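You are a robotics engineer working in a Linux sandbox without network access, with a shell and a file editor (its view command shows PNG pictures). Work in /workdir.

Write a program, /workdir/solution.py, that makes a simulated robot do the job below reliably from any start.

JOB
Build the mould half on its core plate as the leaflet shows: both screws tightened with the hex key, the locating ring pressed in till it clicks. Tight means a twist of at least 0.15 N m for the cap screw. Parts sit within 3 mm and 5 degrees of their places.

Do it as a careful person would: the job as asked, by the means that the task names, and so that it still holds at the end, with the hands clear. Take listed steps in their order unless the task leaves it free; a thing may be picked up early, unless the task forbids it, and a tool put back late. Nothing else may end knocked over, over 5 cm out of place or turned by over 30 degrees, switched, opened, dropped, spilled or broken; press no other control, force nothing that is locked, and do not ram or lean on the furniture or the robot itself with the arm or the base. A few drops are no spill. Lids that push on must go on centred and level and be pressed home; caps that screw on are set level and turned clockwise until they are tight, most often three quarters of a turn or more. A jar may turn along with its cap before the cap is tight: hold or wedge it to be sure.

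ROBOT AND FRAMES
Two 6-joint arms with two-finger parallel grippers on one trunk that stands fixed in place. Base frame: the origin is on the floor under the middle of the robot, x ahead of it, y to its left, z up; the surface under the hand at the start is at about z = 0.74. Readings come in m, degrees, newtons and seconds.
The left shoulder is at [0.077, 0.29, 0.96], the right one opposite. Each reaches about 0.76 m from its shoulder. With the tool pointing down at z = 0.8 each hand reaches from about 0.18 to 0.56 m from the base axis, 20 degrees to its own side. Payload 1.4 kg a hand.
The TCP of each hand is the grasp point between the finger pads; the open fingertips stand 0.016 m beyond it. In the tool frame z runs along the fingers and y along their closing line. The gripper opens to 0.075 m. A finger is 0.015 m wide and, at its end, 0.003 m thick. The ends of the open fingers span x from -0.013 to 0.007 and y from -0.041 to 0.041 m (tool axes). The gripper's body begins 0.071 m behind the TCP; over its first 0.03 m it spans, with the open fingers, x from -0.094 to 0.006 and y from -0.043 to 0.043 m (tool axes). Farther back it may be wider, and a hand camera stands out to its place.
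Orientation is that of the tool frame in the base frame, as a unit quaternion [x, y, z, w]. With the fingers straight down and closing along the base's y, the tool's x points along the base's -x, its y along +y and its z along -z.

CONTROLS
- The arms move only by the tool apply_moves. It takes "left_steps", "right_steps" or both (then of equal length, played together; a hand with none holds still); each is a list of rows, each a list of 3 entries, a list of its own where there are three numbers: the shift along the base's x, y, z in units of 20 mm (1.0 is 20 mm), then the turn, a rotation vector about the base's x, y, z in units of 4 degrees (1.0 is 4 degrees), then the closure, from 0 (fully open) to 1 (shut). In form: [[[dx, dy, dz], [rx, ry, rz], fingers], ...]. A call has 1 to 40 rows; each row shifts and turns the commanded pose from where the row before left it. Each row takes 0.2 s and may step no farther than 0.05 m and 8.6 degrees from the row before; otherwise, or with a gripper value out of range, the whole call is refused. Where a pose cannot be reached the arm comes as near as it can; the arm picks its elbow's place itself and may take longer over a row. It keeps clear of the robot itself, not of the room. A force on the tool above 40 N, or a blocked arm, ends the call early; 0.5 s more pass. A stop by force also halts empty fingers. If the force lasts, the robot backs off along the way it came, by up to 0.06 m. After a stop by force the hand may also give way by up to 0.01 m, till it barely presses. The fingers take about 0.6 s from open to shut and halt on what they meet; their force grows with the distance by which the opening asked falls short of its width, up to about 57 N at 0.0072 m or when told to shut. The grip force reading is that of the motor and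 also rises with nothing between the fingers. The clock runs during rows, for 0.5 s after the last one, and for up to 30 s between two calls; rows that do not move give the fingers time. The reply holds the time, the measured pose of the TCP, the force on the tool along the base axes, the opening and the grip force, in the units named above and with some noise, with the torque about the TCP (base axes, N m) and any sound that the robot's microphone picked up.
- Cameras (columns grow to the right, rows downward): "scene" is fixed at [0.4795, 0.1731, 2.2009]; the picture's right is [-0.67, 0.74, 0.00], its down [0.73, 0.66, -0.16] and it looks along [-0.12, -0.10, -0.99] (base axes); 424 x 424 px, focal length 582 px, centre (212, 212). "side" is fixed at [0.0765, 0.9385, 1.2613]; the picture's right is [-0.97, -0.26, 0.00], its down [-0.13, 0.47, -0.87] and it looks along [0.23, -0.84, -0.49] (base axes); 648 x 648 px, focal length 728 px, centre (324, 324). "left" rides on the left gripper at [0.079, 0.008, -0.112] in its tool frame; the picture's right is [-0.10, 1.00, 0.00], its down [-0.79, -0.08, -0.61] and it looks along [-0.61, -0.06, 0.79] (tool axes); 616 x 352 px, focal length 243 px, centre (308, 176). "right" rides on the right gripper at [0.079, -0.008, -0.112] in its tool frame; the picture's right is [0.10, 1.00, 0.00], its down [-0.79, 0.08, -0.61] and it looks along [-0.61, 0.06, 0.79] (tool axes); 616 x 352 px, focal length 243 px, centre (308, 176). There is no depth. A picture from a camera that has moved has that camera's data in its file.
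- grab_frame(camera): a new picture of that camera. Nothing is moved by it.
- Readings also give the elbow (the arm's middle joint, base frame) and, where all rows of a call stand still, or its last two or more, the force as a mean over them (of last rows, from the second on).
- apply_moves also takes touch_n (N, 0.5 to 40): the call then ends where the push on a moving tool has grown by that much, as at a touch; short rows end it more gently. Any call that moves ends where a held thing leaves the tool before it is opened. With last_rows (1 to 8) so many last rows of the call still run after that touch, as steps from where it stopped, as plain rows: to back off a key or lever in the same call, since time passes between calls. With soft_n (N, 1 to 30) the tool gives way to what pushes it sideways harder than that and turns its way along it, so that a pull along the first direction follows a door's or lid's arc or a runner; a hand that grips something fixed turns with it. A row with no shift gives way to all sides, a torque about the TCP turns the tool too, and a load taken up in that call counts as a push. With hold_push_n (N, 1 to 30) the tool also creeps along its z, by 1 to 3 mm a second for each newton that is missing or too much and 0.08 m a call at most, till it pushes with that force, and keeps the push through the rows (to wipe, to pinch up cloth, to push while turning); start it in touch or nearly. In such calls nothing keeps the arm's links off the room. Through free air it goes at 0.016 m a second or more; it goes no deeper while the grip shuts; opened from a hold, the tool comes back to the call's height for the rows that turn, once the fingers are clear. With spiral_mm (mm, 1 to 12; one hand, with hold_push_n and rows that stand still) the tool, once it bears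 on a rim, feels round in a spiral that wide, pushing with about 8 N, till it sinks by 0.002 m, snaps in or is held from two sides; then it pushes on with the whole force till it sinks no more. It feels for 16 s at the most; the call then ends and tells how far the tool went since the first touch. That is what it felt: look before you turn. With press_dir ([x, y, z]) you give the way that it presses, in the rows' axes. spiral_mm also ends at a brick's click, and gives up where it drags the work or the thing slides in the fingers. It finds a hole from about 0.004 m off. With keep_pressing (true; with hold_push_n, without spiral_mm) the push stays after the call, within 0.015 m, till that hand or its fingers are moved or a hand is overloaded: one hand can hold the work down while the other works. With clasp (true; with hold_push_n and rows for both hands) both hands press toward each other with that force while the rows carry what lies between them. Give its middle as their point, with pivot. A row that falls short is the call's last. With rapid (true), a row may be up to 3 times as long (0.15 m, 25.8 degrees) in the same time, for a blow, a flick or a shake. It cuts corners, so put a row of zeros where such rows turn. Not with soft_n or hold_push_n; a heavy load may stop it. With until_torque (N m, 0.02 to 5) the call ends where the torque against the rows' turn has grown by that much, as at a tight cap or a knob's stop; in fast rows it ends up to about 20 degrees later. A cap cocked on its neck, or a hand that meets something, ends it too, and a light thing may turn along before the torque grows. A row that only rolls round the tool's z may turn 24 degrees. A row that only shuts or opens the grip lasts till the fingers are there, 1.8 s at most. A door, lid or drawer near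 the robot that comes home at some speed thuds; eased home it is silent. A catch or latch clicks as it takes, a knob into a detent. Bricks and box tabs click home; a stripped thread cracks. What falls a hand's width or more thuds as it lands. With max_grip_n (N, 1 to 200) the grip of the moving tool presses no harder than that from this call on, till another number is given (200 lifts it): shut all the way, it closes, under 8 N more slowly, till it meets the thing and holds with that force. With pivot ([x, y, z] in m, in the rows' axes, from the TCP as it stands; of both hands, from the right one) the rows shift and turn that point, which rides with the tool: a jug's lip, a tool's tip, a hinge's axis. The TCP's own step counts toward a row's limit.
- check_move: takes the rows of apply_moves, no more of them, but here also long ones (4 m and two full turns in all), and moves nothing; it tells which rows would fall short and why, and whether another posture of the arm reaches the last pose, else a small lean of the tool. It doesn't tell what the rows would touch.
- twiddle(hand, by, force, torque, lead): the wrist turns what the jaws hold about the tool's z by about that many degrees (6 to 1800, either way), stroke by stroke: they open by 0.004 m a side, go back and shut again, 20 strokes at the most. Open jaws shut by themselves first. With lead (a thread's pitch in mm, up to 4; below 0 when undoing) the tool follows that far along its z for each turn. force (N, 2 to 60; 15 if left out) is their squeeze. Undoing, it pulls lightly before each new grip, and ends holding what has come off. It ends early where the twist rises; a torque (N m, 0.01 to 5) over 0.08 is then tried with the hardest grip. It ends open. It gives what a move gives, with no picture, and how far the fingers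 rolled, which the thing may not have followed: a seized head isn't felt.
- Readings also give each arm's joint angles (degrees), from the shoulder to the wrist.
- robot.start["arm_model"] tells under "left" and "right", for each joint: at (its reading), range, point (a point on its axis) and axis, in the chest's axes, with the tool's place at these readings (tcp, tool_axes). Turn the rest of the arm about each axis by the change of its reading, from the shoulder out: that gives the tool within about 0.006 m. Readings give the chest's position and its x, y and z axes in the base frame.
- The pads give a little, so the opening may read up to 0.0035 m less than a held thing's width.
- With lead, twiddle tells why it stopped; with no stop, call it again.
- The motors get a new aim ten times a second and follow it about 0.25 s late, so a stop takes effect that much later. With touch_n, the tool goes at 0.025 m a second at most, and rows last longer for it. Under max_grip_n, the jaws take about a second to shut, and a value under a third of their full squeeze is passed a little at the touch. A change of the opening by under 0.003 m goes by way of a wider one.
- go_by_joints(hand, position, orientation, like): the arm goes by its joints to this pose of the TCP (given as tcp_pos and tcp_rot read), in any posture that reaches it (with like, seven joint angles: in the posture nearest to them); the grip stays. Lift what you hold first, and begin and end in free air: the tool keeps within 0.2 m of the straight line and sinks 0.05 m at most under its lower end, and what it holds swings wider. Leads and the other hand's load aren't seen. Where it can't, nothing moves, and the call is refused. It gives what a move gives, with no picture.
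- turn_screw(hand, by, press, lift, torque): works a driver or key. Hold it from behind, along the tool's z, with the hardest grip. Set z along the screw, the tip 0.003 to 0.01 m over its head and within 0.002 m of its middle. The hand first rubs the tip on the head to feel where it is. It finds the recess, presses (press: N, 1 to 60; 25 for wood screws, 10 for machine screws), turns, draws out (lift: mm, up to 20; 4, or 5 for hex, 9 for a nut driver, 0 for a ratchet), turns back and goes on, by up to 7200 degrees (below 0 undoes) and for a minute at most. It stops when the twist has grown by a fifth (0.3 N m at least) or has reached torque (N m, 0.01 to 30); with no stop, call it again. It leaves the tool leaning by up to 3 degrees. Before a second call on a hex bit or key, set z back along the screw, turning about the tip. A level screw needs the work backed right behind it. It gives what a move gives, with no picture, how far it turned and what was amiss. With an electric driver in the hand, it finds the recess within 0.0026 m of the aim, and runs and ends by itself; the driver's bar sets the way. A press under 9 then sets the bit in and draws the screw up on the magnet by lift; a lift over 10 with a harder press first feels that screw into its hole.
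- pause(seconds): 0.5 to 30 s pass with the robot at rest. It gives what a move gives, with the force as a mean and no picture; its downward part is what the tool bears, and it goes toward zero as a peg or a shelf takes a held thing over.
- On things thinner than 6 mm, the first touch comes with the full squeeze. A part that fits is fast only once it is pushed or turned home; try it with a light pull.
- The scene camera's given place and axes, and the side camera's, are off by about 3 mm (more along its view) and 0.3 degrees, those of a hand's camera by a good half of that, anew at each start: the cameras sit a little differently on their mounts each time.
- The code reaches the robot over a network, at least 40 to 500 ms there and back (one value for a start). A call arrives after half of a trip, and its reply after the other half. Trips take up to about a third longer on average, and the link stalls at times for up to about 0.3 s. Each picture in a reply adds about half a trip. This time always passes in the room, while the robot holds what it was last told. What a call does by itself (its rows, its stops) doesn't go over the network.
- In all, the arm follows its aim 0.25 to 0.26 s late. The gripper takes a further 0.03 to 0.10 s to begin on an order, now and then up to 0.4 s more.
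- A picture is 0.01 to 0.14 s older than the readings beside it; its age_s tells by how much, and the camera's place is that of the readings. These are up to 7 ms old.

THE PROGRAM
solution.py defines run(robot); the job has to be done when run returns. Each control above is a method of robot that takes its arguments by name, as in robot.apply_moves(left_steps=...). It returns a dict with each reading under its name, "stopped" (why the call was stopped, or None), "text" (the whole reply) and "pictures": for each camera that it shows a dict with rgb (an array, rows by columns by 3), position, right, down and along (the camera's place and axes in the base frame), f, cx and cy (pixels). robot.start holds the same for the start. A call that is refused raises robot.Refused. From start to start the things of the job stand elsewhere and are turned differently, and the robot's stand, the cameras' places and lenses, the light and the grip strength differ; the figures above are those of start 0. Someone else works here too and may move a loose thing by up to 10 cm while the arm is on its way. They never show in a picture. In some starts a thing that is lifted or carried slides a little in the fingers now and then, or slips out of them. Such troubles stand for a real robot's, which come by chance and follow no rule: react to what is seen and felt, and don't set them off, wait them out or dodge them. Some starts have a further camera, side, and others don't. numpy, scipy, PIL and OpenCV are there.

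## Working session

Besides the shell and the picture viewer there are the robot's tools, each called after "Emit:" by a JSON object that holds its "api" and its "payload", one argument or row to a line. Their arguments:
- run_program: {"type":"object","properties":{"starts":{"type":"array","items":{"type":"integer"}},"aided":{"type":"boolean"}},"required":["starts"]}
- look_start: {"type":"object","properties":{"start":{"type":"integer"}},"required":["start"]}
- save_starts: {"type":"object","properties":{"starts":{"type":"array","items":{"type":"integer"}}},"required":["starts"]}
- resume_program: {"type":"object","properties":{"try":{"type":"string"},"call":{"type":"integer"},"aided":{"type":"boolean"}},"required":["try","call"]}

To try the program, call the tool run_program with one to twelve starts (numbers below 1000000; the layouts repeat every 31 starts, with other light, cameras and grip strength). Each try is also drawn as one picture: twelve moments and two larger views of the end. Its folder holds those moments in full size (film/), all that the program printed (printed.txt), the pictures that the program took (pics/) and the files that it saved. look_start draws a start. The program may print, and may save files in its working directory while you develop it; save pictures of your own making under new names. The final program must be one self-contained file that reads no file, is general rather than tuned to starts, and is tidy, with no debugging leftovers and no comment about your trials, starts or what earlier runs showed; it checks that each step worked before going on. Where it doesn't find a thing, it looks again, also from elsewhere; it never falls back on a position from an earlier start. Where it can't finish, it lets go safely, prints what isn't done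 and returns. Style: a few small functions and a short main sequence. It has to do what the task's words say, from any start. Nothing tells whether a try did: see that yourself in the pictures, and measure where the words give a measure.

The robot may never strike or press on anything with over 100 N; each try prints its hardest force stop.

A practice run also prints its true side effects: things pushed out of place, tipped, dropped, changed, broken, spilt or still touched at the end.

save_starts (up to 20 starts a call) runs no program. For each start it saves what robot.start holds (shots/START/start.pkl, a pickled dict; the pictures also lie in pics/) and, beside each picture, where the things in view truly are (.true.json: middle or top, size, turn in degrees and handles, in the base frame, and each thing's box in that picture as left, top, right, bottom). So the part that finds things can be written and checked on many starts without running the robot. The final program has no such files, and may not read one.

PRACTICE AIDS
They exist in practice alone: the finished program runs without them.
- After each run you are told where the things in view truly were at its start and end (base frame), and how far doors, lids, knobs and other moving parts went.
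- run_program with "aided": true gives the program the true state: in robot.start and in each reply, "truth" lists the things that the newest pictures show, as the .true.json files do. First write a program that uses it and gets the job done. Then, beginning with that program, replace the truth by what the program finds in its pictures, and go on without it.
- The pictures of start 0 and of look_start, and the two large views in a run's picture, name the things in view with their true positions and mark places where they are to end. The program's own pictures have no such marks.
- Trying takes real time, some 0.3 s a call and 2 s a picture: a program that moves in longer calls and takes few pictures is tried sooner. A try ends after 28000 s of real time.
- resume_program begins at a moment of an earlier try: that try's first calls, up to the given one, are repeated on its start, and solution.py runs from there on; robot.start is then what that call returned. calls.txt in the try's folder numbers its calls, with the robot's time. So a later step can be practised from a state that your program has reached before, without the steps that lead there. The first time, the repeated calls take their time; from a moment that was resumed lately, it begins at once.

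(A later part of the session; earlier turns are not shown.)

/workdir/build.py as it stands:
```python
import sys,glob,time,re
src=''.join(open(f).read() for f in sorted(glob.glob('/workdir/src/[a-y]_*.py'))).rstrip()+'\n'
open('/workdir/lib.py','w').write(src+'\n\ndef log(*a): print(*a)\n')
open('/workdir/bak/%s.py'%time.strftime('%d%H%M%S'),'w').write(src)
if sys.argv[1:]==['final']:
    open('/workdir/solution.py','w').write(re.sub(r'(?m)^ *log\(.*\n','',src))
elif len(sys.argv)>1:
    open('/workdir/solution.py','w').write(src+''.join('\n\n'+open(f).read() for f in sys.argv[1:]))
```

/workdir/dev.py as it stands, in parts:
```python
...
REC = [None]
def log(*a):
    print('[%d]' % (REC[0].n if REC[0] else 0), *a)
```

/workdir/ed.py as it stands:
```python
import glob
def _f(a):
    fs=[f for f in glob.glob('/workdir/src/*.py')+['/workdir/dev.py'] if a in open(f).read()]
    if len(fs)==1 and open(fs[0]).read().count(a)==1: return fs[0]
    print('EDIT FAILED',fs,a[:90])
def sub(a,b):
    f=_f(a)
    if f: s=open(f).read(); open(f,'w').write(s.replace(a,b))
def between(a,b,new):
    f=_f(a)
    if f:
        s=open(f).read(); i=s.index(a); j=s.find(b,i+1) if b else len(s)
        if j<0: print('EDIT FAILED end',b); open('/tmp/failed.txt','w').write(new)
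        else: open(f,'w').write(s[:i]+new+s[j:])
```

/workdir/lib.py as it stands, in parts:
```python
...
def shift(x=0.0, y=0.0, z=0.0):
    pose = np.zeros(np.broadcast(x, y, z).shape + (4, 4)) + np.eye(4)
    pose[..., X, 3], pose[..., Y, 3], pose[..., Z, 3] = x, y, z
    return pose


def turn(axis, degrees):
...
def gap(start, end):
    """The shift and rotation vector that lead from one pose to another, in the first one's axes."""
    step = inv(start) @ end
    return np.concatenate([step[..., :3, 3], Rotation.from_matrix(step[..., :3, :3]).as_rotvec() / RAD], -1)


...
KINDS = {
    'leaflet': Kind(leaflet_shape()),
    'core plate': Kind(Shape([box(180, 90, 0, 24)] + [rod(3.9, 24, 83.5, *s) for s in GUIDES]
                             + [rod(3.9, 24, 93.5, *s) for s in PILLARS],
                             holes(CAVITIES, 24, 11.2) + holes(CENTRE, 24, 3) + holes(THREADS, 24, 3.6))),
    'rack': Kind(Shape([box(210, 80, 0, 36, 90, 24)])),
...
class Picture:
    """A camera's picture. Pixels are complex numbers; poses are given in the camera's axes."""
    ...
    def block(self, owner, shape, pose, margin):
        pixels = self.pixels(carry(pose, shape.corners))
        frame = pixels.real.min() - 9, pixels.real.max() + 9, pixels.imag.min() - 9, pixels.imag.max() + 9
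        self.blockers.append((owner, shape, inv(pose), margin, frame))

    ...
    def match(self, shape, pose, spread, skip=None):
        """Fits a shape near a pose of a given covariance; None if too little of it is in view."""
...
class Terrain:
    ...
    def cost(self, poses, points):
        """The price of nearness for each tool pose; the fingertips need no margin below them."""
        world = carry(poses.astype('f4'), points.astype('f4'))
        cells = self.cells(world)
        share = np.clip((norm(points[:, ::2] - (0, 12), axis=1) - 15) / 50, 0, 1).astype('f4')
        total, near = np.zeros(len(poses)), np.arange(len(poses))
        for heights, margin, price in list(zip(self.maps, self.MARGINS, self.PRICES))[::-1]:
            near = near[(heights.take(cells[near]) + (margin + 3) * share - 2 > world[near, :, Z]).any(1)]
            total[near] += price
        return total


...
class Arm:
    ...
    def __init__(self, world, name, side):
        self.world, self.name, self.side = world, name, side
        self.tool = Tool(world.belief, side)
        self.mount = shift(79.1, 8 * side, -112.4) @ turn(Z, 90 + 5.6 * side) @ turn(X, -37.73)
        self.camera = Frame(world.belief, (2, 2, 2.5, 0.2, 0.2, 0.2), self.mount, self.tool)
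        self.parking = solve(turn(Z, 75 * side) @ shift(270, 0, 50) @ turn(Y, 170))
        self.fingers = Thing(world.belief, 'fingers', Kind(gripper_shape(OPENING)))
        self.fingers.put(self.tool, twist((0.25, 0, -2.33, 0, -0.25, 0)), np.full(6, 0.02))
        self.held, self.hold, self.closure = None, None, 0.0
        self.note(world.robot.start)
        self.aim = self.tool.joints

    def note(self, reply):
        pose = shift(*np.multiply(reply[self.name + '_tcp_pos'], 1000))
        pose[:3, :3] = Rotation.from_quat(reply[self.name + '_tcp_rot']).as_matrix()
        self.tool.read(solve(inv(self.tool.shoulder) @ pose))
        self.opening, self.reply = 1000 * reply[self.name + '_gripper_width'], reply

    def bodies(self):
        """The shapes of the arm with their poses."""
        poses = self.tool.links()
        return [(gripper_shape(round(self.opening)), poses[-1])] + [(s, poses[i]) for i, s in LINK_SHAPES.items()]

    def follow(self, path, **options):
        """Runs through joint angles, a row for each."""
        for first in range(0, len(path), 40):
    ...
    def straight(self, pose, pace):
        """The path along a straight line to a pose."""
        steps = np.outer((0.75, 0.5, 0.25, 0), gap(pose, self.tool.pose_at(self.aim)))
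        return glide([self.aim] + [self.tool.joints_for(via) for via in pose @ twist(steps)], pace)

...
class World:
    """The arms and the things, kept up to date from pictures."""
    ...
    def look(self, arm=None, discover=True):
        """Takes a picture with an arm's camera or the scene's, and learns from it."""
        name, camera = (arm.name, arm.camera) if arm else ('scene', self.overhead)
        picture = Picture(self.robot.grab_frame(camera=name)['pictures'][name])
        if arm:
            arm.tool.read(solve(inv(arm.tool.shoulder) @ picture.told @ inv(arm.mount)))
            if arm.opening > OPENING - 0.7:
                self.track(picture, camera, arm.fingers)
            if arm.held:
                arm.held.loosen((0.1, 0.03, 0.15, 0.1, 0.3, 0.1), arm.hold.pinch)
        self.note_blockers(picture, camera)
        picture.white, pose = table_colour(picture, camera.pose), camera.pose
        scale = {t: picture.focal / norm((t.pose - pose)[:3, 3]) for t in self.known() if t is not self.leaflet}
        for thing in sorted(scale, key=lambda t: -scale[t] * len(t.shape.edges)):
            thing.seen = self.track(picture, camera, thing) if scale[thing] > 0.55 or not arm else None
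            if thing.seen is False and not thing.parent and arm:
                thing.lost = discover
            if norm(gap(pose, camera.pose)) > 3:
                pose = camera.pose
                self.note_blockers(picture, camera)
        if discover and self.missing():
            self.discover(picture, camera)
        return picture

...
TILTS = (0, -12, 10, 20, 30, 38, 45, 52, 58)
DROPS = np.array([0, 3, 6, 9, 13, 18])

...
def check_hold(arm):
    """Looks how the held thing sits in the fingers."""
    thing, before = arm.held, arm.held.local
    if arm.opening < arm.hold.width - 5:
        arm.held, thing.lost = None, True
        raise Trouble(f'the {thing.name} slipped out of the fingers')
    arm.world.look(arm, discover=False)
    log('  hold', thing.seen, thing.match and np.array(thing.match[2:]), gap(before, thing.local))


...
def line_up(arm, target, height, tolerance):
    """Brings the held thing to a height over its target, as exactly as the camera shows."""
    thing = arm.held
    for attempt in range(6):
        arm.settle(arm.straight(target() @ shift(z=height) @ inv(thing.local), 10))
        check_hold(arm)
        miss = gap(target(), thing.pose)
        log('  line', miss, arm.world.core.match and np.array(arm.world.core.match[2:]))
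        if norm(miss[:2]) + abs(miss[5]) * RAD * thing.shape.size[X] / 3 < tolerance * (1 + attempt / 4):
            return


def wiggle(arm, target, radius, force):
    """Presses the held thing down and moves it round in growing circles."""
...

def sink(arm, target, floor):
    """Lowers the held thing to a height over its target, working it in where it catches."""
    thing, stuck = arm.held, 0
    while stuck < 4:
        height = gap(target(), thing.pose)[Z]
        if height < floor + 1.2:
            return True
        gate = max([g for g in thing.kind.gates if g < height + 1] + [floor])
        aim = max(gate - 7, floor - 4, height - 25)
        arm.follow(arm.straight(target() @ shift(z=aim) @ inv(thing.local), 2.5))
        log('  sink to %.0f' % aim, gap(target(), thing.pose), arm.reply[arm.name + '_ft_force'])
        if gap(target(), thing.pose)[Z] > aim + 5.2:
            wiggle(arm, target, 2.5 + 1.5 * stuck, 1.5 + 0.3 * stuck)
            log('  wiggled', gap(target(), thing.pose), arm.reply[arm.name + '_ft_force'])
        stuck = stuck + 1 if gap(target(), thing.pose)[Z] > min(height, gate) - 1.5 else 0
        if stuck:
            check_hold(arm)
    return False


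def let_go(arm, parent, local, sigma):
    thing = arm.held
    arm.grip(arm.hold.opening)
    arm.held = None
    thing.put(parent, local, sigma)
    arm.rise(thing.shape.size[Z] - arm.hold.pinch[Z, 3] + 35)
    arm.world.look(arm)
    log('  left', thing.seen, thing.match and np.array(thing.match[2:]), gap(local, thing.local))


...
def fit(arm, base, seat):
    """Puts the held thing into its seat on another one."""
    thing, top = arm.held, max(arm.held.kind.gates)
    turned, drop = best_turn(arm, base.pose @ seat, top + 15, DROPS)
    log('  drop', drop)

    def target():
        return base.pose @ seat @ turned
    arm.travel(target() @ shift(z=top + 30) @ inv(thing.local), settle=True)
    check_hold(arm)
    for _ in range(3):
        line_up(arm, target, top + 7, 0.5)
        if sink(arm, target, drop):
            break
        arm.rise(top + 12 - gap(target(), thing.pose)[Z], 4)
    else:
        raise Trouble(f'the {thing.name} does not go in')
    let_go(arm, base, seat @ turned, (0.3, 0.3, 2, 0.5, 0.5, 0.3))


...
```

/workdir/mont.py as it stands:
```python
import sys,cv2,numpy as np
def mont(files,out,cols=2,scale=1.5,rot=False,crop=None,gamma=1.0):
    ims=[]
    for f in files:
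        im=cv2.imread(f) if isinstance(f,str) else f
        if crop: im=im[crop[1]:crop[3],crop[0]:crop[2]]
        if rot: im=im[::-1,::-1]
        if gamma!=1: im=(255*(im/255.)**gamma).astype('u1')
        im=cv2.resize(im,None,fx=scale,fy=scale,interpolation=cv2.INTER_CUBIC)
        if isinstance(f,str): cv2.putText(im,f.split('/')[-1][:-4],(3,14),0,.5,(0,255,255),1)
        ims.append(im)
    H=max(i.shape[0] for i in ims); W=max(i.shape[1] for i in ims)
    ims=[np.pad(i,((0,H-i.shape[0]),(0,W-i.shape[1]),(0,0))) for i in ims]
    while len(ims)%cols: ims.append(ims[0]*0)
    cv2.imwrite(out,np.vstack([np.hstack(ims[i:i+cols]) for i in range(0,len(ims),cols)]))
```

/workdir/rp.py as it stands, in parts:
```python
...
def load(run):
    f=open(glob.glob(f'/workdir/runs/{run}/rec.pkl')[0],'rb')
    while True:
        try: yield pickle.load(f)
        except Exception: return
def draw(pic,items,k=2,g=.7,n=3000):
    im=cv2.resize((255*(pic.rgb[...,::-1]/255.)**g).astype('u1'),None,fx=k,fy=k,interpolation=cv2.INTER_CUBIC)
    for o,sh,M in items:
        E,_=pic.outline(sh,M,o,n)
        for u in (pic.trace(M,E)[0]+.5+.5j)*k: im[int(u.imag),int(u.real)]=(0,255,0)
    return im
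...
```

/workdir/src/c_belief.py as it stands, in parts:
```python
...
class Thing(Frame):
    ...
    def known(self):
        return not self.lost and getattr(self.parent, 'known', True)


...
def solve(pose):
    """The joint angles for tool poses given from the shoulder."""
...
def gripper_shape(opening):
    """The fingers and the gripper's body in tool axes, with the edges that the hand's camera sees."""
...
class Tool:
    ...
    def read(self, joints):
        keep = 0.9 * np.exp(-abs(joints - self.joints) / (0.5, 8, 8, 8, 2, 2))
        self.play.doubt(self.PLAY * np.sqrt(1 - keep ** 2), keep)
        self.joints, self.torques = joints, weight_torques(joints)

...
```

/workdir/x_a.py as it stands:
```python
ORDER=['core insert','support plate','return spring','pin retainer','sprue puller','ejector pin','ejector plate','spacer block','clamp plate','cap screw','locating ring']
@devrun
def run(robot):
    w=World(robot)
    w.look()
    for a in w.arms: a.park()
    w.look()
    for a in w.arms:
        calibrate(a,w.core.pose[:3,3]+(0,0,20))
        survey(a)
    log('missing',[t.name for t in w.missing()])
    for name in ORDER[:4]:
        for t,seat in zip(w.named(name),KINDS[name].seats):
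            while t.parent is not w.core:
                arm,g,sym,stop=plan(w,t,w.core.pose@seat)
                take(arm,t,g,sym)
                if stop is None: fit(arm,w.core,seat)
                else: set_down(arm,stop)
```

```bash
cd /workdir && python - <<'EOF'
from rp import *
for run in ('008_start4','008_start13'):
  prev=None
  for i,(n,kw,o) in enumerate(load(run)):
    if n=='grab_frame' and kw['camera']=='right' and 40<i<66:
        def P(o):
            p=shift(*np.multiply(o['right_tcp_pos'],1000)); p[:3,:3]=Rotation.from_quat(o['right_tcp_rot']).as_matrix(); return p
        m=shift(79.1,-8,-112.4)@turn(Z,90-5.6)@turn(X,-37.73); d=o['pictures']['right']
        print(i,gap(P(prev),Picture(d).told@inv(m)), 'right_tcp_pos' in o and gap(P(o),Picture(d).told@inv(m)))
    else: prev=o
print({k:v for k,v in d.items() if k!='rgb'})
EOF
```

```text
41 [ 0.19  1.22 -0.54  0.05  0.05  0.05] False
43 [ 0.26  1.36 -0.61  0.   -0.    0.05] False
45 [ 0.12  1.53 -0.5   0.   -0.09  0.  ] False
47 [ 0.22  1.38 -0.5   0.09  0.09 -0.01] False
49 [ 1.2   1.46 -0.42  0.01 -0.07  0.07] False
51 [ 0.21  1.37 -0.88 -0.02  0.04  0.06] False
53 [ 0.78  1.73 -0.1   0.09 -0.07  0.08] False
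60 [-0.04  1.27 -0.58  0.07 -0.02  0.  ] False
63 [ 0.2   1.74 -0.41  0.04 -0.11 -0.04] False
41 [ 1.12  1.59 -0.77 -0.01 -0.02 -0.08] False
43 [-1.35 -0.87 -0.43  0.1  -0.14 -0.13] False
45 [-0.23 -1.   -0.42  0.05 -0.01 -0.06] False
48 [-0.77 -1.16 -0.77  0.08 -0.06 -0.12] False
50 [-0.43 -1.23 -0.64  0.07 -0.11 -0.06] False
55 [-0.57 -1.06 -0.45  0.03 -0.06  0.01] False
57 [ 0.7   1.18 -0.36 -0.05  0.09 -0.08] False
59 [ 1.13  1.24 -0.83 -0.02 -0.   -0.04] False
61 [ 0.67  1.54 -0.47  0.04  0.07 -0.04] False
63 [ 1.08  1.35 -0.43 -0.12  0.05 -0.06] False
65 [ 1.02  1.25 -0.44 -0.11  0.08 -0.02] False
{'position': array([ 0.47, -0.07,  0.91]), 'right': array([-0.64, -0.77, -0.  ]), 'down': array([-0.6 ,  0.5 ,  0.62]), 'along': array([-0.48,  0.4 , -0.78]), 'f': 243.3, 'cx': 308.0, 'cy': 176.0, 'age_s': 0.021}
```

```bash
cd /workdir && python - <<'EOF'
from rp import *
for run in ('008_start4','008_start13','007_start34','007_start52'):
 for h,s in (('left',1),('right',-1)):
  prev=None; D=[]
  def P(o):
      p=shift(*np.multiply(o[h+'_tcp_pos'],1000)); p[:3,:3]=Rotation.from_quat(o[h+'_tcp_rot']).as_matrix(); return p
  m=shift(79.1,8*s,-112.4)@turn(Z,90+5.6*s)@turn(X,-37.73)
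  for i,(n,kw,o) in enumerate(load(run)):
    if n=='start': prev=o
    if n=='start' or n=='grab_frame' and kw['camera']==h:
        D.append((Picture(o['pictures'][h]).told@inv(m)-P(prev))[:3,3])
    elif n!='grab_frame': prev=o; 
  D=np.array(D); print(run,h,len(D),D[0],np.median(D,0),D.std(0),np.median(D[:8],0),np.median(D[-8:],0), list(prev.get('pictures',{})))
EOF
```

```text
008_start4 left 7 [-0.1   0.23  0.19] [-0.32  0.37  0.23] [0.29 0.23 0.12] [-0.32  0.37  0.23] [-0.32  0.37  0.23] []
008_start4 right 39 [ 0.16 -0.66  0.55] [-0.55 -1.14  0.56] [0.3  0.32 0.17] [-0.41 -0.68  0.69] [-0.5  -1.2   0.54] []
008_start13 left 15 [-0.   -0.05  0.3 ] [-0.13  0.37  0.23] [0.28 0.23 0.18] [-0.38  0.33  0.25] [-0.06  0.39  0.26] []
008_start13 right 41 [ 0.09 -0.83  0.61] [-0.22 -1.57  0.55] [0.34 0.35 0.19] [ 0.03 -1.12  0.68] [-0.38 -1.52  0.54] []
007_start34 left 15 [-0.08  0.24 -0.  ] [-0.1   0.45  0.08] [0.29 0.42 0.27] [-0.09  0.36  0.13] [-0.03  0.49  0.08] []
007_start34 right 15 [-0.63 -1.    0.26] [-0.54 -1.05  0.27] [0.23 0.22 0.13] [-0.57 -1.02  0.3 ] [-0.5  -1.1   0.26] []
007_start52 left 15 [-0.69 -0.12 -0.23] [-0.61 -0.24 -0.07] [0.12 0.41 0.21] [-0.6  -0.41 -0.15] [-0.59 -0.22 -0.03] []
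007_start52 right 15 [1.38 0.34 0.56] [1.38 0.33 0.65] [0.32 0.31 0.28] [1.1  0.34 0.73] [1.44 0.37 0.62] []
```

```bash
cd /workdir && python - <<'EOF'
from ed import *
between("    def note(self, reply):","    def bodies(self)",'''    def note(self, reply):
        pose = shift(*np.multiply(reply[self.name + '_tcp_pos'], 1000) + self.bias)
        pose[:3, :3] = Rotation.from_quat(reply[self.name + '_tcp_rot']).as_matrix()
        self.tool.read(solve(inv(self.tool.shoulder) @ pose))
        self.opening, self.reply = 1000 * reply[self.name + '_gripper_width'], reply

    def note_camera(self, picture):
        """Takes the joint angles from a picture's data, and brings later readings in line with them."""
        pose = picture.told @ inv(self.mount)
        self.bias += 0.3 * (pose[:3, 3] - np.multiply(self.reply[self.name + '_tcp_pos'], 1000) - self.bias)
        self.tool.read(solve(inv(self.tool.shoulder) @ pose))

''')
sub("self.held, self.hold, self.closure = None, None, 0.0","self.held, self.hold, self.closure, self.bias = None, None, 0.0, np.zeros(3)")
sub("            arm.tool.read(solve(inv(arm.tool.shoulder) @ picture.told @ inv(arm.mount)))\n","            arm.note_camera(picture)\n")
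sub("DROPS = np.array([0, 3, 6, 9, 13, 18])","DROPS = np.array([0, 2, 5, 8, 12, 18])")
sub("(margin + 3) * share - 2 >","(margin + 2) * share - 0.7 >")
between("def sink(arm","def let_go(",'''def sink(arm, target, floor):
    """Lowers the held thing to a height over its target, working it in where it catches."""
    thing, stuck = arm.held, 0
    while stuck < 4:
        height = gap(target(), thing.pose)[Z]
        if height < floor + (3.5 if stuck else 1.5):
            return True
        gate = max([g for g in thing.kind.gates if g < height + 1] + [floor])
        aim = max(gate - 5, floor - 1, height - 25)
        arm.follow(arm.straight(target() @ shift(z=aim - 3) @ inv(thing.local), 2.5))
        log('  sink to %.0f' % aim, gap(target(), thing.pose), arm.reply[arm.name + '_ft_force'])
        if gap(target(), thing.pose)[Z] > aim + 2.8:
            wiggle(arm, target, 2.5 + 1.5 * stuck, 1.5 + 0.3 * stuck)
            log('  wiggled', gap(target(), thing.pose), arm.reply[arm.name + '_ft_force'])
        stuck = stuck + 1 if gap(target(), thing.pose)[Z] > height - 1.5 else 0
        if stuck:
            check_hold(arm)
    return False


''')
sub("    log('  hold', thing.seen, thing.match and np.array(thing.match[2:]), gap(before, thing.local))","    log('  hold', thing.seen, thing.match and np.array(thing.match[2:]), gap(before, thing.local)) if not thing.seen or norm(gap(before, thing.local)) > .5 else 0")
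sub("for attempt in range(6):\n        arm.settle","for attempt in range(4):\n        arm.settle")
sub("(1 + attempt / 4)","(1 + attempt / 3)")
sub("line_up(arm, target, top + 7, 0.5)","line_up(arm, target, top + 7, 0.7)")
EOF
sed -i 's/ORDER\[:4\]/ORDER[:10]/' x_a.py; python build.py dev.py x_a.py
```

```text
(no output)
```

Emit:
{"api": "run_program", "payload": {
  "starts": [4,13,22],
  "aided": true
}}

```text
start 4: the program ran to its end; ended at 207 s after 93 calls; force stops 0; side effects: none; picture: runs/009_start4/film.png
truly, at the start (base frame, m): core plate middle [0.414, 0.01, 0.787], turned -110.0 degrees; support plate middle [0.262, 0.319, 0.745], turned 95.0 degrees; pin retainer middle [0.385, 0.289, 0.746], turned 57.0 degrees; ejector plate middle [0.541, 0.335, 0.744], turned 164.0 degrees; clamp plate middle [0.258, 0.057, 0.746], turned -80.0 degrees; core insert middle [0.311, -0.127, 0.751], turned -83.0 degrees; ejector pin middle [0.482, -0.166, 0.78], turned -90.0 degrees; core insert middle [0.331, -0.212, 0.751], turned 108.0 degrees; ejector pin middle [0.482, -0.211, 0.78], turned -90.0 degrees; core insert middle [0.393, -0.31, 0.751], turned -105.0 degrees; ejector pin middle [0.482, -0.256, 0.78], turned -90.0 degrees; core insert middle [0.411, -0.362, 0.751], turned 135.0 degrees; ejector pin middle [0.482, -0.301, 0.78], turned -90.0 degrees; sprue puller middle [0.482, -0.346, 0.774], turned -90.0 degrees; return spring middle [0.27, 0.413, 0.753], turned 30.0 degrees; spacer block middle [0.552, 0.141, 0.771], turned -120.0 degrees
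truly, at the end (base frame, m): core plate middle [0.414, 0.01, 0.787], turned -110.0 degrees; support plate middle [0.262, 0.319, 0.745], turned 95.0 degrees; pin retainer middle [0.385, 0.289, 0.746], turned 57.0 degrees; ejector plate middle [0.541, 0.335, 0.744], turned 164.0 degrees; clamp plate middle [0.258, 0.057, 0.746], turned -80.0 degrees; core insert middle [0.435, 0.021, 0.752], turned -140.0 degrees; ejector pin middle [0.482, -0.166, 0.78], turned -90.0 degrees; core insert middle [0.404, 0.031, 0.752], turned -136.0 degrees; ejector pin middle [0.482, -0.211, 0.78], turned -90.0 degrees; core insert middle [0.41, -0.299, 0.75], turned -83.0 degrees; ejector pin middle [0.482, -0.256, 0.78], turned -90.0 degrees; core insert middle [0.411, -0.362, 0.751], turned 135.0 degrees; ejector pin middle [0.482, -0.301, 0.78], turned -90.0 degrees; sprue puller middle [0.482, -0.346, 0.774], turned -90.0 degrees; return spring middle [0.27, 0.413, 0.753], turned 30.0 degrees; spacer block middle [0.552, 0.141, 0.771], turned -120.0 degrees

start 13: the program ran to its end; ended at 1105 s after 483 calls; force stops 0; side effects: mh riser0 is still touched; picture: runs/009_start13/film.png
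truly, at the start (base frame, m): core plate middle [0.392, -0.026, 0.787], turned 0.0 degrees; support plate middle [0.435, 0.118, 0.745], turned -134.0 degrees; pin retainer middle [0.357, 0.49, 0.746], turned -54.0 degrees; ejector plate middle [0.434, 0.262, 0.744], turned -40.0 degrees; clamp plate middle [0.243, 0.023, 0.746], turned -80.0 degrees; core insert middle [0.554, 0.075, 0.751], turned -46.0 degrees; ejector pin middle [0.478, -0.123, 0.78], turned -90.0 degrees; core insert middle [0.373, -0.203, 0.751], turned 30.0 degrees; ejector pin middle [0.479, -0.168, 0.78], turned -90.0 degrees; core insert middle [0.252, -0.168, 0.751], turned -4.0 degrees; ejector pin middle [0.479, -0.213, 0.78], turned -90.0 degrees; core insert middle [0.381, -0.326, 0.751], turned -151.0 degrees; ejector pin middle [0.479, -0.258, 0.78], turned -90.0 degrees; sprue puller middle [0.48, -0.303, 0.774], turned -90.0 degrees; return spring middle [0.497, 0.401, 0.753], turned 55.0 degrees; spacer block middle [0.323, 0.343, 0.771], turned -92.0 degrees
truly, at the end (base frame, m): core plate middle [0.392, -0.026, 0.787], turned 0.0 degrees; support plate middle [0.392, -0.026, 0.769], turned -179.0 degrees; pin retainer middle [0.392, -0.026, 0.806], turned 0.0 degrees; ejector plate middle [0.392, -0.026, 0.816], turned 0.0 degrees; clamp plate middle [0.243, 0.023, 0.746], turned -80.0 degrees; core insert middle [0.408, -0.01, 0.752], turned -52.0 degrees; ejector pin middle [0.409, -0.01, 0.777], turned -122.0 degrees; core insert middle [0.375, -0.011, 0.752], turned 41.0 degrees; ejector pin middle [0.409, -0.042, 0.777], turned -90.0 degrees; core insert middle [0.409, -0.042, 0.752], turned -178.0 degrees; ejector pin middle [0.375, -0.01, 0.777], turned -59.0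 degrees; core insert middle [0.375, -0.042, 0.752], turned 172.0 degrees; ejector pin middle [0.375, -0.042, 0.777], turned -92.0 degrees; sprue puller middle [0.391, -0.026, 0.783], turned -54.0 degrees; return spring middle [0.439, -0.026, 0.787], turned 102.0 degrees; spacer block middle [0.466, -0.026, 0.858], turned -180.0 degrees

start 22: the program ran to its end; ended at 105 s after 60 calls; force stops 0; side effects: none; picture: runs/009_start22/film.png
truly, at the start (base frame, m): core plate middle [0.4, -0.134, 0.787], turned -87.0 degrees; support plate middle [0.455, 0.288, 0.745], turned -103.0 degrees; pin retainer middle [0.507, 0.026, 0.746], turned 102.0 degrees; ejector plate middle [0.634, 0.187, 0.744], turned -161.0 degrees; clamp plate middle [0.3, -0.119, 0.746], turned -94.0 degrees; core insert middle [0.409, -0.338, 0.751], turned 61.0 degrees; ejector pin middle [0.464, -0.282, 0.78], turned -86.0 degrees; core insert middle [0.373, -0.51, 0.751], turned 61.0 degrees; ejector pin middle [0.467, -0.327, 0.78], turned -86.0 degrees; core insert middle [0.514, -0.215, 0.751], turned -174.0 degrees; ejector pin middle [0.47, -0.371, 0.78], turned -86.0 degrees; core insert middle [0.269, -0.364, 0.751], turned 34.0 degrees; ejector pin middle [0.474, -0.416, 0.78], turned -86.0 degrees; sprue puller middle [0.477, -0.461, 0.774], turned -86.0 degrees; return spring middle [0.379, 0.053, 0.753], turned 26.0 degrees; spacer block middle [0.317, 0.034, 0.771], turned -160.0 degrees
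truly, at the end (base frame, m): core plate middle [0.4, -0.134, 0.787], turned -87.0 degrees; support plate middle [0.455, 0.288, 0.745], turned -103.0 degrees; pin retainer middle [0.507, 0.026, 0.746], turned 102.0 degrees; ejector plate middle [0.634, 0.187, 0.744], turned -161.0 degrees; clamp plate middle [0.3, -0.119, 0.746], turned -94.0 degrees; core insert middle [0.409, -0.338, 0.751], turned 61.0 degrees; ejector pin middle [0.464, -0.282, 0.78], turned -86.0 degrees; core insert middle [0.373, -0.51, 0.751], turned 61.0 degrees; ejector pin middle [0.467, -0.327, 0.78], turned -86.0 degrees; core insert middle [0.587, -0.166, 0.751], turned -173.0 degrees; ejector pin middle [0.47, -0.371, 0.78], turned -86.0 degrees; core insert middle [0.269, -0.364, 0.751], turned 34.0 degrees; ejector pin middle [0.474, -0.416, 0.78], turned -86.0 degrees; sprue puller middle [0.477, -0.461, 0.774], turned -86.0 degrees; return spring middle [0.379, 0.053, 0.753], turned 26.0 degrees; spacer block middle [0.317, 0.034, 0.771], turned -160.0 degrees
```

```bash
cd /workdir && tail -32 runs/009_start4/out.txt | grep '^\['; tail -22 runs/009_start22/out.txt| grep -v '^ '; grep -v 'line\|confirm\|at grip\|drop' runs/009_start13/out.txt | cut -c1-90 | sed 's/  */ /g' | sed -n '22,200p'
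```

```text
[75]   sink to 7 [-0.47  0.28 10.14  0.02  0.02  0.06] [-0.1, -0.8, 1.6]
[76]   wiggled [-1.08 -0.12 10.57 -0.24  0.25  0.18] [4.6, 2.2, 0.3]
[77]   sink to 7 [-0.59  0.51 10.46  0.18  0.42 -0.02] [1.9, 0.9, 2.2]
[78]   wiggled [ 1.18 -0.51  9.91 -0.   -0.11 -0.1 ] [-4.7, -3.2, -0.5]
[82]   left True [0.84 0.59 2.21] [-0.09  0.33  0.24 -0.36 -0.11 -0.  ]
[82] plan core insert right tilt -12 x 0 w 22 price 3.0 take 0.2 set 2.8 
[85]   confirm True [0.86 1.   2.96] [-0.71 -0.28  0.01 -0.    0.    0.19]
[87]   confirm True [0.89 1.   1.72] [-0.01  0.01  0.   -0.   -0.    0.4 ]
[89]   at grip [-0.   -0.02  0.33 -0.25  0.15 -0.1 ]
[90]   width 20.7 [-0.15  0.63 -0.26  0.01 -0.11  0.19]
[92]   hold True [0.61 0.71 3.66] [-0.78 -0.27  0.12 -0.6  -1.27  0.  ]
[92]   drop 8
[57] missing []
[57] plan core insert right tilt 0 x 0 w 22 price 3.1 take 0.2 set 2.9 
[60]   confirm True [0.73 1.   0.04] [  41.75  -78.58   -0.07    0.01   -0.   -118.26]
Traceback (most recent call last):
<run_path>.Trouble: the core insert is not where it was
END calls 60 real 94 cpu 7
[124] left True [0.85 0.54 6.27] [-0.23 0.07 0.76 -0.03 -0.47 -0. ]
[124] plan core insert right tilt 0 x 0 w 22 price 3.1 take 0.1 set 3.0 
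[132] width 20.4 [-0.21 0.22 -0.28 0. 0.1 -0.02]
[134] hold True [0.76 0.69 0.95] [ 0.2 -0.09 -0.04 -0.01 -0.73 -0. ]
[143] sink to 18 [-0.36 0.69 17.19 0.08 -0.12 0.09] [-1.0, 0.7, -0.3]
[144] sink to 10 [ 0.35 1.88 14.52 0.24 -0.17 0.09] [-0.2, -0.3, 3.2]
[145] wiggled [ 0.64 -0.59 9.26 -0.2 -0.23 -0.02] [0.1, 0.0, -1.3]
[148] left True [0.82 0.54 3.7 ] [-0.14 0.04 1.17 -0.08 -0.32 0. ]
[148] plan support plate left tilt 10 x 0 w 56 price 0.9 take 0.1 set 0.7 
[158] width 55.6 [-0.16 -0.12 -0.43 -0.16 -0.02 0.02]
[160] hold True [0.87 0.9 0.73] [ 0.56 0.26 -0.04 0.26 0.09 -0.01]
[171] sink to 55 [ 1.68 -1.13 60.23 -0.14 -0.17 -0.17] [-0.5, 0.2, 0.3]
[172] wiggled [-0.22 -0.05 57.17 0.29 0.14 0.09] [0.6, 0.2, -0.8]
[173] sink to 32 [ 0.38 -0.42 35.67 0.05 0.14 0.08] [-0.4, -0.3, -1.1]
[174] wiggled [-0.14 -0.11 33.59 0.03 0.02 0.19] [-0.5, 1.1, -1.0]
[175] sink to 9 [ 0.44 -0.2 13.21 0.02 0.01 0.2 ] [0.5, -1.2, -2.1]
[176] wiggled [-0.11 -0.34 10.05 0.14 0. 0.2 ] [0.6, -1.2, -1.2]
[177] sink to -1 [ 0.31 -0.62 2.51 -0.11 0.01 0.31] [-0.3, -0.1, -1.5]
[178] wiggled [-0.31 -0.42 0.66 0.13 -0.11 0.21] [1.4, -1.6, 0.1]
[181] left True [0.96 0.88 1.54] [-0.21 0.09 0.19 -0.09 -0.03 0.26]
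[181] plan return spring left tilt 30 x 0 w 19 price 2.5 take 1.3 set 1.3 
[189] width 18.0 [ 0.99 0.44 -0.43 0.21 -0.14 0.09]
[191] hold True [0.91 0.66 0.39] [-0.41 0.09 0.09 -0.09 -0.64 0. ]
[198] sink to 45 [ 1.08 -0.37 46.49 -0.29 0.01 0.09] [0.8, 0.4, 0.8]
[199] sink to 21 [ 0.16 0.29 21.86 -0.28 0.01 0.09] [0.2, 0.3, -0.1]
[200] sink to -1 [ 0.83 -0.44 -0.46 -0.16 0. 0.12] [-0.1, 0.4, 1.1]
[203] left True [0.67 0.92 1.06] [ 0.03 -0.17 0.62 0.18 -0.32 -0. ]
[203] plan return spring left tilt 0 x 0 w 19 price 3.4 take 2.6 set 0.6 
[211] width 18.6 [-0.83 -0.65 -0.2 -0.28 0.39 -0.03]
[213] hold True [0.84 0.57 2.14] [-0.08 -0.17 0.18 -0.93 0.38 -0. ]
[215] hold True [0.83 0.57 2.85] [ 0.03 -0.07 0.11 0.03 -0.51 -0. ]
[224] sink to 45 [ 0.8 -0.83 46.71 -0.35 -0.29 -0.06] [0.9, -0.2, -0.3]
[225] sink to 22 [ 0.32 -0.15 22.55 -0.23 -0.19 -0.07] [-0.2, 1.8, 0.5]
[226] sink to -1 [-0.05 -1.1 0.61 -0.34 -0.18 0.04] [-0.3, 0.5, 0.4]
[229] left True [0.87 0.91 3.23] [-0.15 -0.3 0.66 0.29 -0.25 0. ]
[229] plan pin retainer left tilt 10 x 0 w 56 price 0.7 take 0.4 set 0.2 
[237] width 55.4 [-0.58 0.25 -0.53 -0.25 -0.07 0.02]
[239] hold True [0.91 0.9 1.13] [-0.75 0.02 -0.23 -0.06 0.02 -0.09]
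[246] sink to 19 [ 0.07 -0.47 19.61 -0.05 -0.13 -0.08] [0.0, -0.3, -0.9]
[247] sink to -1 [ 0.02 -0.03 -0.65 -0.07 -0.14 -0.09] [0.3, -0.8, 0.6]
[250] left True [0.93 0.97 0.44] [-0.05 0.07 -0.22 -0.11 -0.16 -0.07]
[250] plan sprue puller right tilt 20 x 0 w 12 price 3.1 take 0.4 set 2.6 
[259] width 10.7 [ 0.93 -0.22 0.59 -0.13 -0.29 0.05]
[261] hold True [0.82 0.76 0.97] [ 1.14 -0.19 -0.15 -0.12 -1.18 -0. ]
[270] sink to 52 [ 1.23 0.44 52.65 -0.17 -0.39 0.25] [0.2, 0.2, 0.4]
[271] sink to 46 [ 1.37 0.38 47.32 -0.17 -0.38 0.25] [0.9, 0.0, 0.8]
[272] sink to 22 [ 1.18 0.17 23.03 -0.17 -0.38 0.25] [-0.4, 0.8, -0.4]
[273] sink to 14 [ 1.3 0.1 15.47 -0.08 -0.18 0.27] [0.2, -0.3, 0.4]
[274] sink to 7 [ 1.23 0.37 8.53 -0.08 -0.18 0.26] [0.5, 0.7, 0.4]
[277] left None [0.77 0.22 1.29] [-0.01 0.17 0.72 -0.43 -0.04 0. ]
[277] plan ejector pin right tilt 20 x 0 w 12 price 3.3 take 0.4 set 2.8 
[285] width 10.4 [-1.28 -0.51 -1.25 -0. 0.02 -0.14]
[287] hold True [0.82 0.78 1.75] [ 1.56 0.66 -0.11 0.52 -1.43 0. ]
[296] sink to 64 [ 0.96 1.11 66.19 0.52 -0.12 0.03] [0.2, -0.4, 0.1]
[297] sink to 58 [ 0.53 1.63 59.37 0.52 -0.24 0.11] [2.1, 2.1, 1.1]
[298] sink to 34 [ 1.5 0.8 36.73 0.52 -0.24 0.1 ] [0.1, 0.4, 0.5]
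[299] sink to 26 [ 1.16 0.78 26.86 0.42 -0.14 -0.04] [-2.0, -1.5, 0.0]
[300] sink to 16 [ 1.45 0.54 16.93 0.42 -0.14 -0.04] [2.3, 3.0, 0.1]
[301] sink to 7 [ 1.97 0.61 9.11 0.53 -0.13 -0.03] [-0.7, 0.2, 1.5]
[304] left None [0.97 0.19 0.18] [-0.03 0.01 -0.19 0.02 -0.19 0. ]
[304] plan ejector pin right tilt 10 x 0 w 12 price 3.0 take 0.2 set 2.7 
[312] width 10.5 [-1.66 0.29 -2.19 0.2 0.33 -0.08]
[314] hold True [0.76 0.77 1.84] [ 1.48 -0.73 -0.15 -0.45 -1.34 -0. ]
[319] sink to 64 [ 1.17 1.21 63.36 0.06 -0.42 0.1 ] [1.5, 1.5, 0.6]
[320] sink to 58 [ 0.88 0.28 58.74 0.07 -0.41 -0.04] [0.9, 0.4, -0.1]
[321] sink to 34 [ 1.8 -0.24 34.43 -0.01 -0.26 -0.05] [0.1, 1.1, 1.4]
[322] sink to 26 [ 1.64 -0.01 27.12 0.07 -0.4 -0.04] [0.3, 0.0, 0.2]
[323] sink to 16 [ 1.55 -0.59 17.72 0.04 -0.51 -0.05] [2.9, 2.3, 0.0]
[324] sink to 7 [ 1.12 -0.55 9.55 -0.01 -0.25 -0.05] [0.1, 0.7, 2.0]
[325] sink to 7 [ 1.12 -0.55 9.54 -0.01 -0.25 -0.05] [-1.3, 0.2, 1.3]
[326] hold None [0.65 0.13 0.26] [ 0.04 -0. 0.07 -0.01 -0. -0. ]
[329] left None [0.96 0.2 0.43] [-0.05 0.03 0.04 -0.11 -0.27 -0. ]
[329] plan ejector pin right tilt 10 x 0 w 12 price 2.9 take 0.2 set 2.7 
[337] width 10.5 [ 0.26 -0.57 -1.45 -0.02 0.03 0.01]
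[339] hold True [0.8 0.78 2.89] [ 1.66 1.06 -0.13 0.68 -1.64 0. ]
[344] sink to 64 [ 0.17 -0.13 64.33 0.07 -0.29 0.12] [0.4, 0.8, 0.7]
[345] sink to 58 [ 1.79 -0.23 59.14 0.05 -0.66 0.02] [0.7, 1.4, 0.7]
[346] sink to 34 [ 1.42 -0.49 34.84 0.03 -0.4 0.02] [-0.1, 0.6, 0.1]
[347] sink to 26 [ 1.14 -0.58 27.42 0.03 -0.4 0.02] [0.6, 0.4, 0.2]
[348] sink to 16 [ 1.29 -0.43 17.29 0.03 -0.4 0.02] [0.1, 0.8, 0.6]
[349] sink to 7 [ 1.29 -0.35 8.54 0.08 -0.3 0.02] [-0.2, -0.9, 1.1]
[352] left None [0.9 0.2 0.22] [-0.03 -0.02 0.2 0.07 -0.19 -0. ]
[352] plan ejector pin right tilt 10 x 0 w 12 price 2.8 take 0.2 set 2.6 
[360] width 10.3 [-1.4 -0.35 -1.18 0.03 0.14 -0.01]
[362] hold True [0.72 0.77 2.29] [ 1.14 0.39 -0.13 0.63 -1.01 0. ]
[369] sink to 64 [ 2.19 2.06 65.04 0.39 -0.51 0.2 ] [0.6, 0.0, 0.2]
[370] sink to 58 [ 2.39 1.7 61.24 0.4 -0.51 0.08] [0.1, 0.2, 2.6]
[371] wiggled [ 0.96 0.18 56.07 -0.03 -0.06 -0.07] [4.7, 3.9, -0.6]
[372] sink to 31 [ 1.22 0.34 30.79 -0.14 0.05 -0.08] [-0.1, -0.5, 0.4]
[373] sink to 26 [ 1.04 0.54 26.3 -0.02 -0.06 -0.08] [-0.4, 0.6, 0.9]
[374] sink to 16 [ 1.41 -0.11 16.66 -0.13 0.05 -0.09] [-0.5, -0.1, 1.4]
[375] sink to 7 [ 1.1 -0.08 8.64 -0.13 0.05 -0.09] [0.1, -0.3, 1.2]
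[378] left None [0.97 0.2 0.37] [-0.05 -0.01 -0.1 0.06 -0.27 -0. ]
[378] plan ejector plate left tilt 10 x 0 w 56 price 0.6 take 0.2 set 0.2 
[387] width 55.4 [ 0.3 0.15 -0.52 -0.14 -0.05 0.16]
[389] hold True [0.88 0.87 7.16] [ 0.84 -0.01 -0.67 0.21 -0.29 -0.09]
[400] sink to 7 [ 0.29 0.06 8.96 -0.09 -0.31 -0.01] [-1.3, 0.8, -0.7]
[401] sink to -1 [ 0.88 -0.22 0.49 0.02 -0.21 -0.01] [0.6, 0.9, -0.6]
[404] left True [0.84 0.99 8.17] [ 0.38 -0.52 -1.29 0.33 -0.56 0.22]
[404] plan spacer block left tilt 30 x 0 w 56 price 5.2 take 3.7 set 1.3 
[412] width 55.4 [-0.23 1.43 -0.41 0.33 -0.3 0.04]
[416] hold True [0.44 0.86 5.15] [ 0.25 0.17 -0.31 0.16 -0.24 0.11]
[423] sink to 65 [-0.65 0.66 64.04 -0.03 0.27 -0.07] [-0.2, -0.5, -1.0]
[424] sink to 39 [-0.3 -0.09 41.75 -0.17 -0.1 0.02] [0.3, 0.4, -0.7]
[425] sink to 17 [-0.19 0.22 18.25 -0.29 -0.21 -0. ] [0.7, -0.1, -0.7]
[426] sink to -1 [-0.21 -0.1 3.89 -0.18 -0.22 0.03] [0.0, -0.5, 1.3]
[427] wiggled [-0.02 0.41 3.9 -0.18 -0.11 0.04] [0.1, -0.4, -0.3]
[428] sink to -1 [ 0.72 1.01 3.83 -0.1 -0.48 0.18] [-2.8, 2.8, 0.9]
[429] wiggled [-0.27 0.54 3.92 -0.18 -0.12 0.04] [0.1, -1.2, -0.6]
[430] hold None [0.32 0.47 0.73] [-0. 0. 0. -0. 0. 0.]
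[431] sink to -1 [ 0.28 0.11 4.35 -0.05 -0.49 -0.12] [2.2, -3.5, 0.4]
[432] wiggled [ 0.39 1. 3.56 -0.02 -0.13 0.24] [-4.0, 4.0, -1.3]
[434] sink to -1 [ 0.49 -0.06 3.71 -0.22 -0.25 -0.08] [-0.9, 0.3, 1.2]
[435] wiggled [ 1.04 -0.02 3.48 0.04 -0.39 0.33] [-0.5, -0.5, 0.1]
[436] hold None [0.28 0.46 1.03] [-0. 0. 0. -0. 0. 0.]
[437] sink to -1 [ 1.35 0.1 3.32 -0.04 -0.37 0.19] [-3.6, 2.5, 0.4]
[438] wiggled [ 1.23 -0.06 3.61 -0.04 -0.52 0.2 ] [-0.1, 0.6, 1.9]
[439] hold None [0.27 0.44 0.9 ] [-0. 0. 0. -0. 0. 0.]
[442] hold True [0.47 0.87 2.56] [-0.74 0.17 -0.13 0.18 0.8 0.03]
[443] sink to 65 [-0.87 -0.27 60.44 -0.1 0.41 -0.1 ] [0.4, 0.1, -2.7]
[444] sink to 35 [-0.7 -0.13 35.97 -0.47 0.19 -0.06] [0.0, -0.7, -2.3]
[445] sink to 11 [-1.07 -0.74 10.84 -0.47 0.19 -0.06] [0.1, -0.2, -1.7]
[446] sink to -1 [-0. -0.39 3.73 -0.33 0.05 -0.14] [-0.3, 0.3, 0.3]
[447] wiggled [ 0.19 0.01 3.86 -0.28 -0.18 0.11] [0.8, -1.4, 0.5]
[448] sink to -1 [ 0.43 0.08 3.67 -0.14 -0.29 0.03] [-0.6, 0.2, 1.6]
[449] wiggled [-0.74 -1.01 4.16 -0.28 -0.19 0.12] [2.8, -2.8, -0.3]
[450] hold None [0.25 0.45 0.87] [-0. 0. 0. -0. 0. 0.]
[451] sink to -1 [ 0.34 0. 3.58 -0.3 -0.29 0.23] [0.7, -0.8, 1.3]
[452] wiggled [ 0.34 0.29 3.3 -0.16 -0.32 0.13] [-0.2, -0.4, -0.7]
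[453] hold None [0.24 0.45 0.94] [-0. 0. 0. -0. 0. 0.]
[454] sink to -1 [ 0.83 0.65 3.61 -0.04 -0.54 0.14] [0.3, -1.4, 2.0]
[455] wiggled [ 1.13 0.64 3.4 0.08 -0.54 0.16] [-1.7, 2.6, -0.1]
[456] hold None [0.28 0.46 2.54] [-0. 0. 0. -0. 0. 0.]
[457] sink to -1 [ 1.78 0.59 3.9 0.02 -0.67 0.23] [-1.3, 0.9, 0.9]
[458] wiggled [ 1.32 0.54 3.67 0.03 -0.68 0.22] [0.4, -0.4, 0.6]
[459] hold None [0.3 0.46 4.47] [-0. 0. 0. -0. 0. 0.]
[462] hold True [0.46 0.87 6.29] [-1.48 0.19 -0.31 0.2 1.62 0.11]
[465] sink to 65 [-0.43 -0.27 64.5 -0.05 0.11 0.08] [0.6, -0.5, -1.4]
[466] sink to 39 [ 0.21 0.63 39.38 -0.2 0.01 0.15] [-2.9, 3.4, -1.8]
[467] sink to 14 [ 0.06 -0.48 25.65 -0.37 -0.46 -0.13] [0.2, -0.5, 3.5]
[468] wiggled [-0.47 -0.55 19.37 -0.25 0. -0.1 ] [1.5, -1.3, -1.4]
[469] sink to -1 [ 0.06 -0.61 6.52 -0.48 -0.35 -0.16] [0.0, 0.1, 0.4]
[470] wiggled [-0.01 0.14 3.49 -0.18 -0.11 0.04] [-1.5, 1.8, -1.7]
[471] sink to -1 [ 0.8 0.4 3.24 0.07 -0.48 -0.01] [0.5, 0.1, 3.2]
[472] wiggled [ 1.24 0.51 3.76 -0.36 -0.36 0.23] [2.3, -2.7, 0.1]
[474] sink to -1 [ 0.73 0.49 3.36 -0.22 -0.57 0.1 ] [-1.0, 0.2, 1.6]
[475] wiggled [ 0.69 0.36 3.29 0. -0.58 0.15] [0.5, -2.1, 0.5]
[477] sink to -1 [ 0.68 -0.11 3.18 -0.07 -0.64 0.14] [-2.6, 1.8, 0.4]
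[478] wiggled [ 0.24 -0.6 3.47 -0.04 -0.64 0.04] [3.0, -1.9, -0.1]
[480] sink to -1 [ 1.57 -0.26 3.27 -0.12 -0.74 0.11] [-2.0, 2.0, 0.7]
[481] wiggled [ 1.49 0.23 3.41 0.19 -0.64 0.3 ] [0.0, 0.0, 1.1]
Traceback (most recent call last):
<run_path>.Trouble: the spacer block does not go in
END calls 483 real 1567 cpu 21
```

```bash
cd /workdir && tail -12 runs/009_start4/out.txt; python - <<'EOF'
from ed import *
sub("""    def run(robot):
        keep""","""    look = World.look
    def noted(w, arm=None, *a, **k):
        p = look(w, arm, *a, **k); cam = arm.camera if arm else w.overhead
        with open('views.pkl', 'ab') as f:
            pickle.dump((REC[0].n, arm and arm.name, arm and (arm.opening, inv(cam.pose) @ arm.tool.pose), cam.pose, [(t.name, inv(cam.pose) @ t.pose, bool(arm and t is arm.held), t.seen, t.match and t.match[2:], getattr(t.parent, 'name', None)) for t in w.known()]), f)
        return p
    World.look = noted
    def run(robot):
        keep""")
EOF
cat >> rp.py <<'EOF'
def pics(run,want=None):
    return {i:next(iter(o['pictures'].values())) for i,(n,kw,o) in enumerate(load(run)) if n=='grab_frame' and (want is None or i in want)}
def views(run):
    f=open(glob.glob(f'/workdir/runs/{run}/views.pkl')[0],'rb')
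    while True:
        try: yield pickle.load(f)
        except Exception: return
def blocked(d,v):
    p=Picture(d)
    if v[2]: p.block('g',gripper_shape(round(v[2][0])),v[2][1],1.2)
    for j,t in enumerate(v[4]): p.block(j,KINDS[t[0]].shape,t[1],-.6)
    return p
EOF
cat > sh.py <<'EOF'
"""sh.py run n... [-z zoom] [-raw]: pictures with the beliefs drawn in"""
from rp import *
a=sys.argv[2:]; zoom='-z' in a; raw='-raw' in a; N=[int(x) for x in a if x.isdigit()]
P=pics(sys.argv[1],N)
try: V={v[0]:v for v in views(sys.argv[1])}
except Exception: V={}
ims=[]
for n in N:
    if n not in P: continue
    k=3 if zoom else 2
    if n in V and not raw: p=blocked(P[n],V[n]); im=draw(p,[(j,KINDS[t[0]].shape,t[1]) for j,t in enumerate(V[n][4])],k)
    else: im=draw(Picture(P[n]),[],k)
    if zoom: im=im[int(30*k):int(300*k),int(173*k):int(443*k)].copy()
    cv2.putText(im,str(n),(5,25),0,.9,(0,255,255),2); ims.append(im)
mont(ims,'v/a.png',min(len(ims),3 if zoom else 2),.65 if len(ims)>2 or (len(ims)>1 and not zoom) else 1)
EOF
python sh.py 009_start13 261 287 314 414 416 430 -z
```

```text
    arm.travel(target() @ shift(z=top + 30) @ inv(thing.local), settle=True)
    ~~~~~~~~~~^^^^^^^^^^^^^^^^^^^^^^^^^^^^^^^^^^^^^^^^^^^^^^^^^^^^^^^^^^^^^^
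  File "solution.py", line 854, in travel
    self.settle(path)
    ~~~~~~~~~~~^^^^^^
  File "solution.py", line 804, in settle
    self.follow(np.vstack([path, path[-1] + rocking]))
    ~~~~~~~~~~~^^^^^^^^^^^^^^^^^^^^^^^^^^^^^^^^^^^^^^^
  File "solution.py", line 799, in follow
    raise Trouble(f"the {self.name} arm was stopped: {self.reply['stopped']}")
<run_path>.Trouble: the right arm was stopped: stopped in row 9 (right hand): the held thing left the tool; the commanded pose is now the measured one
END calls 93 real 217 cpu 5
```

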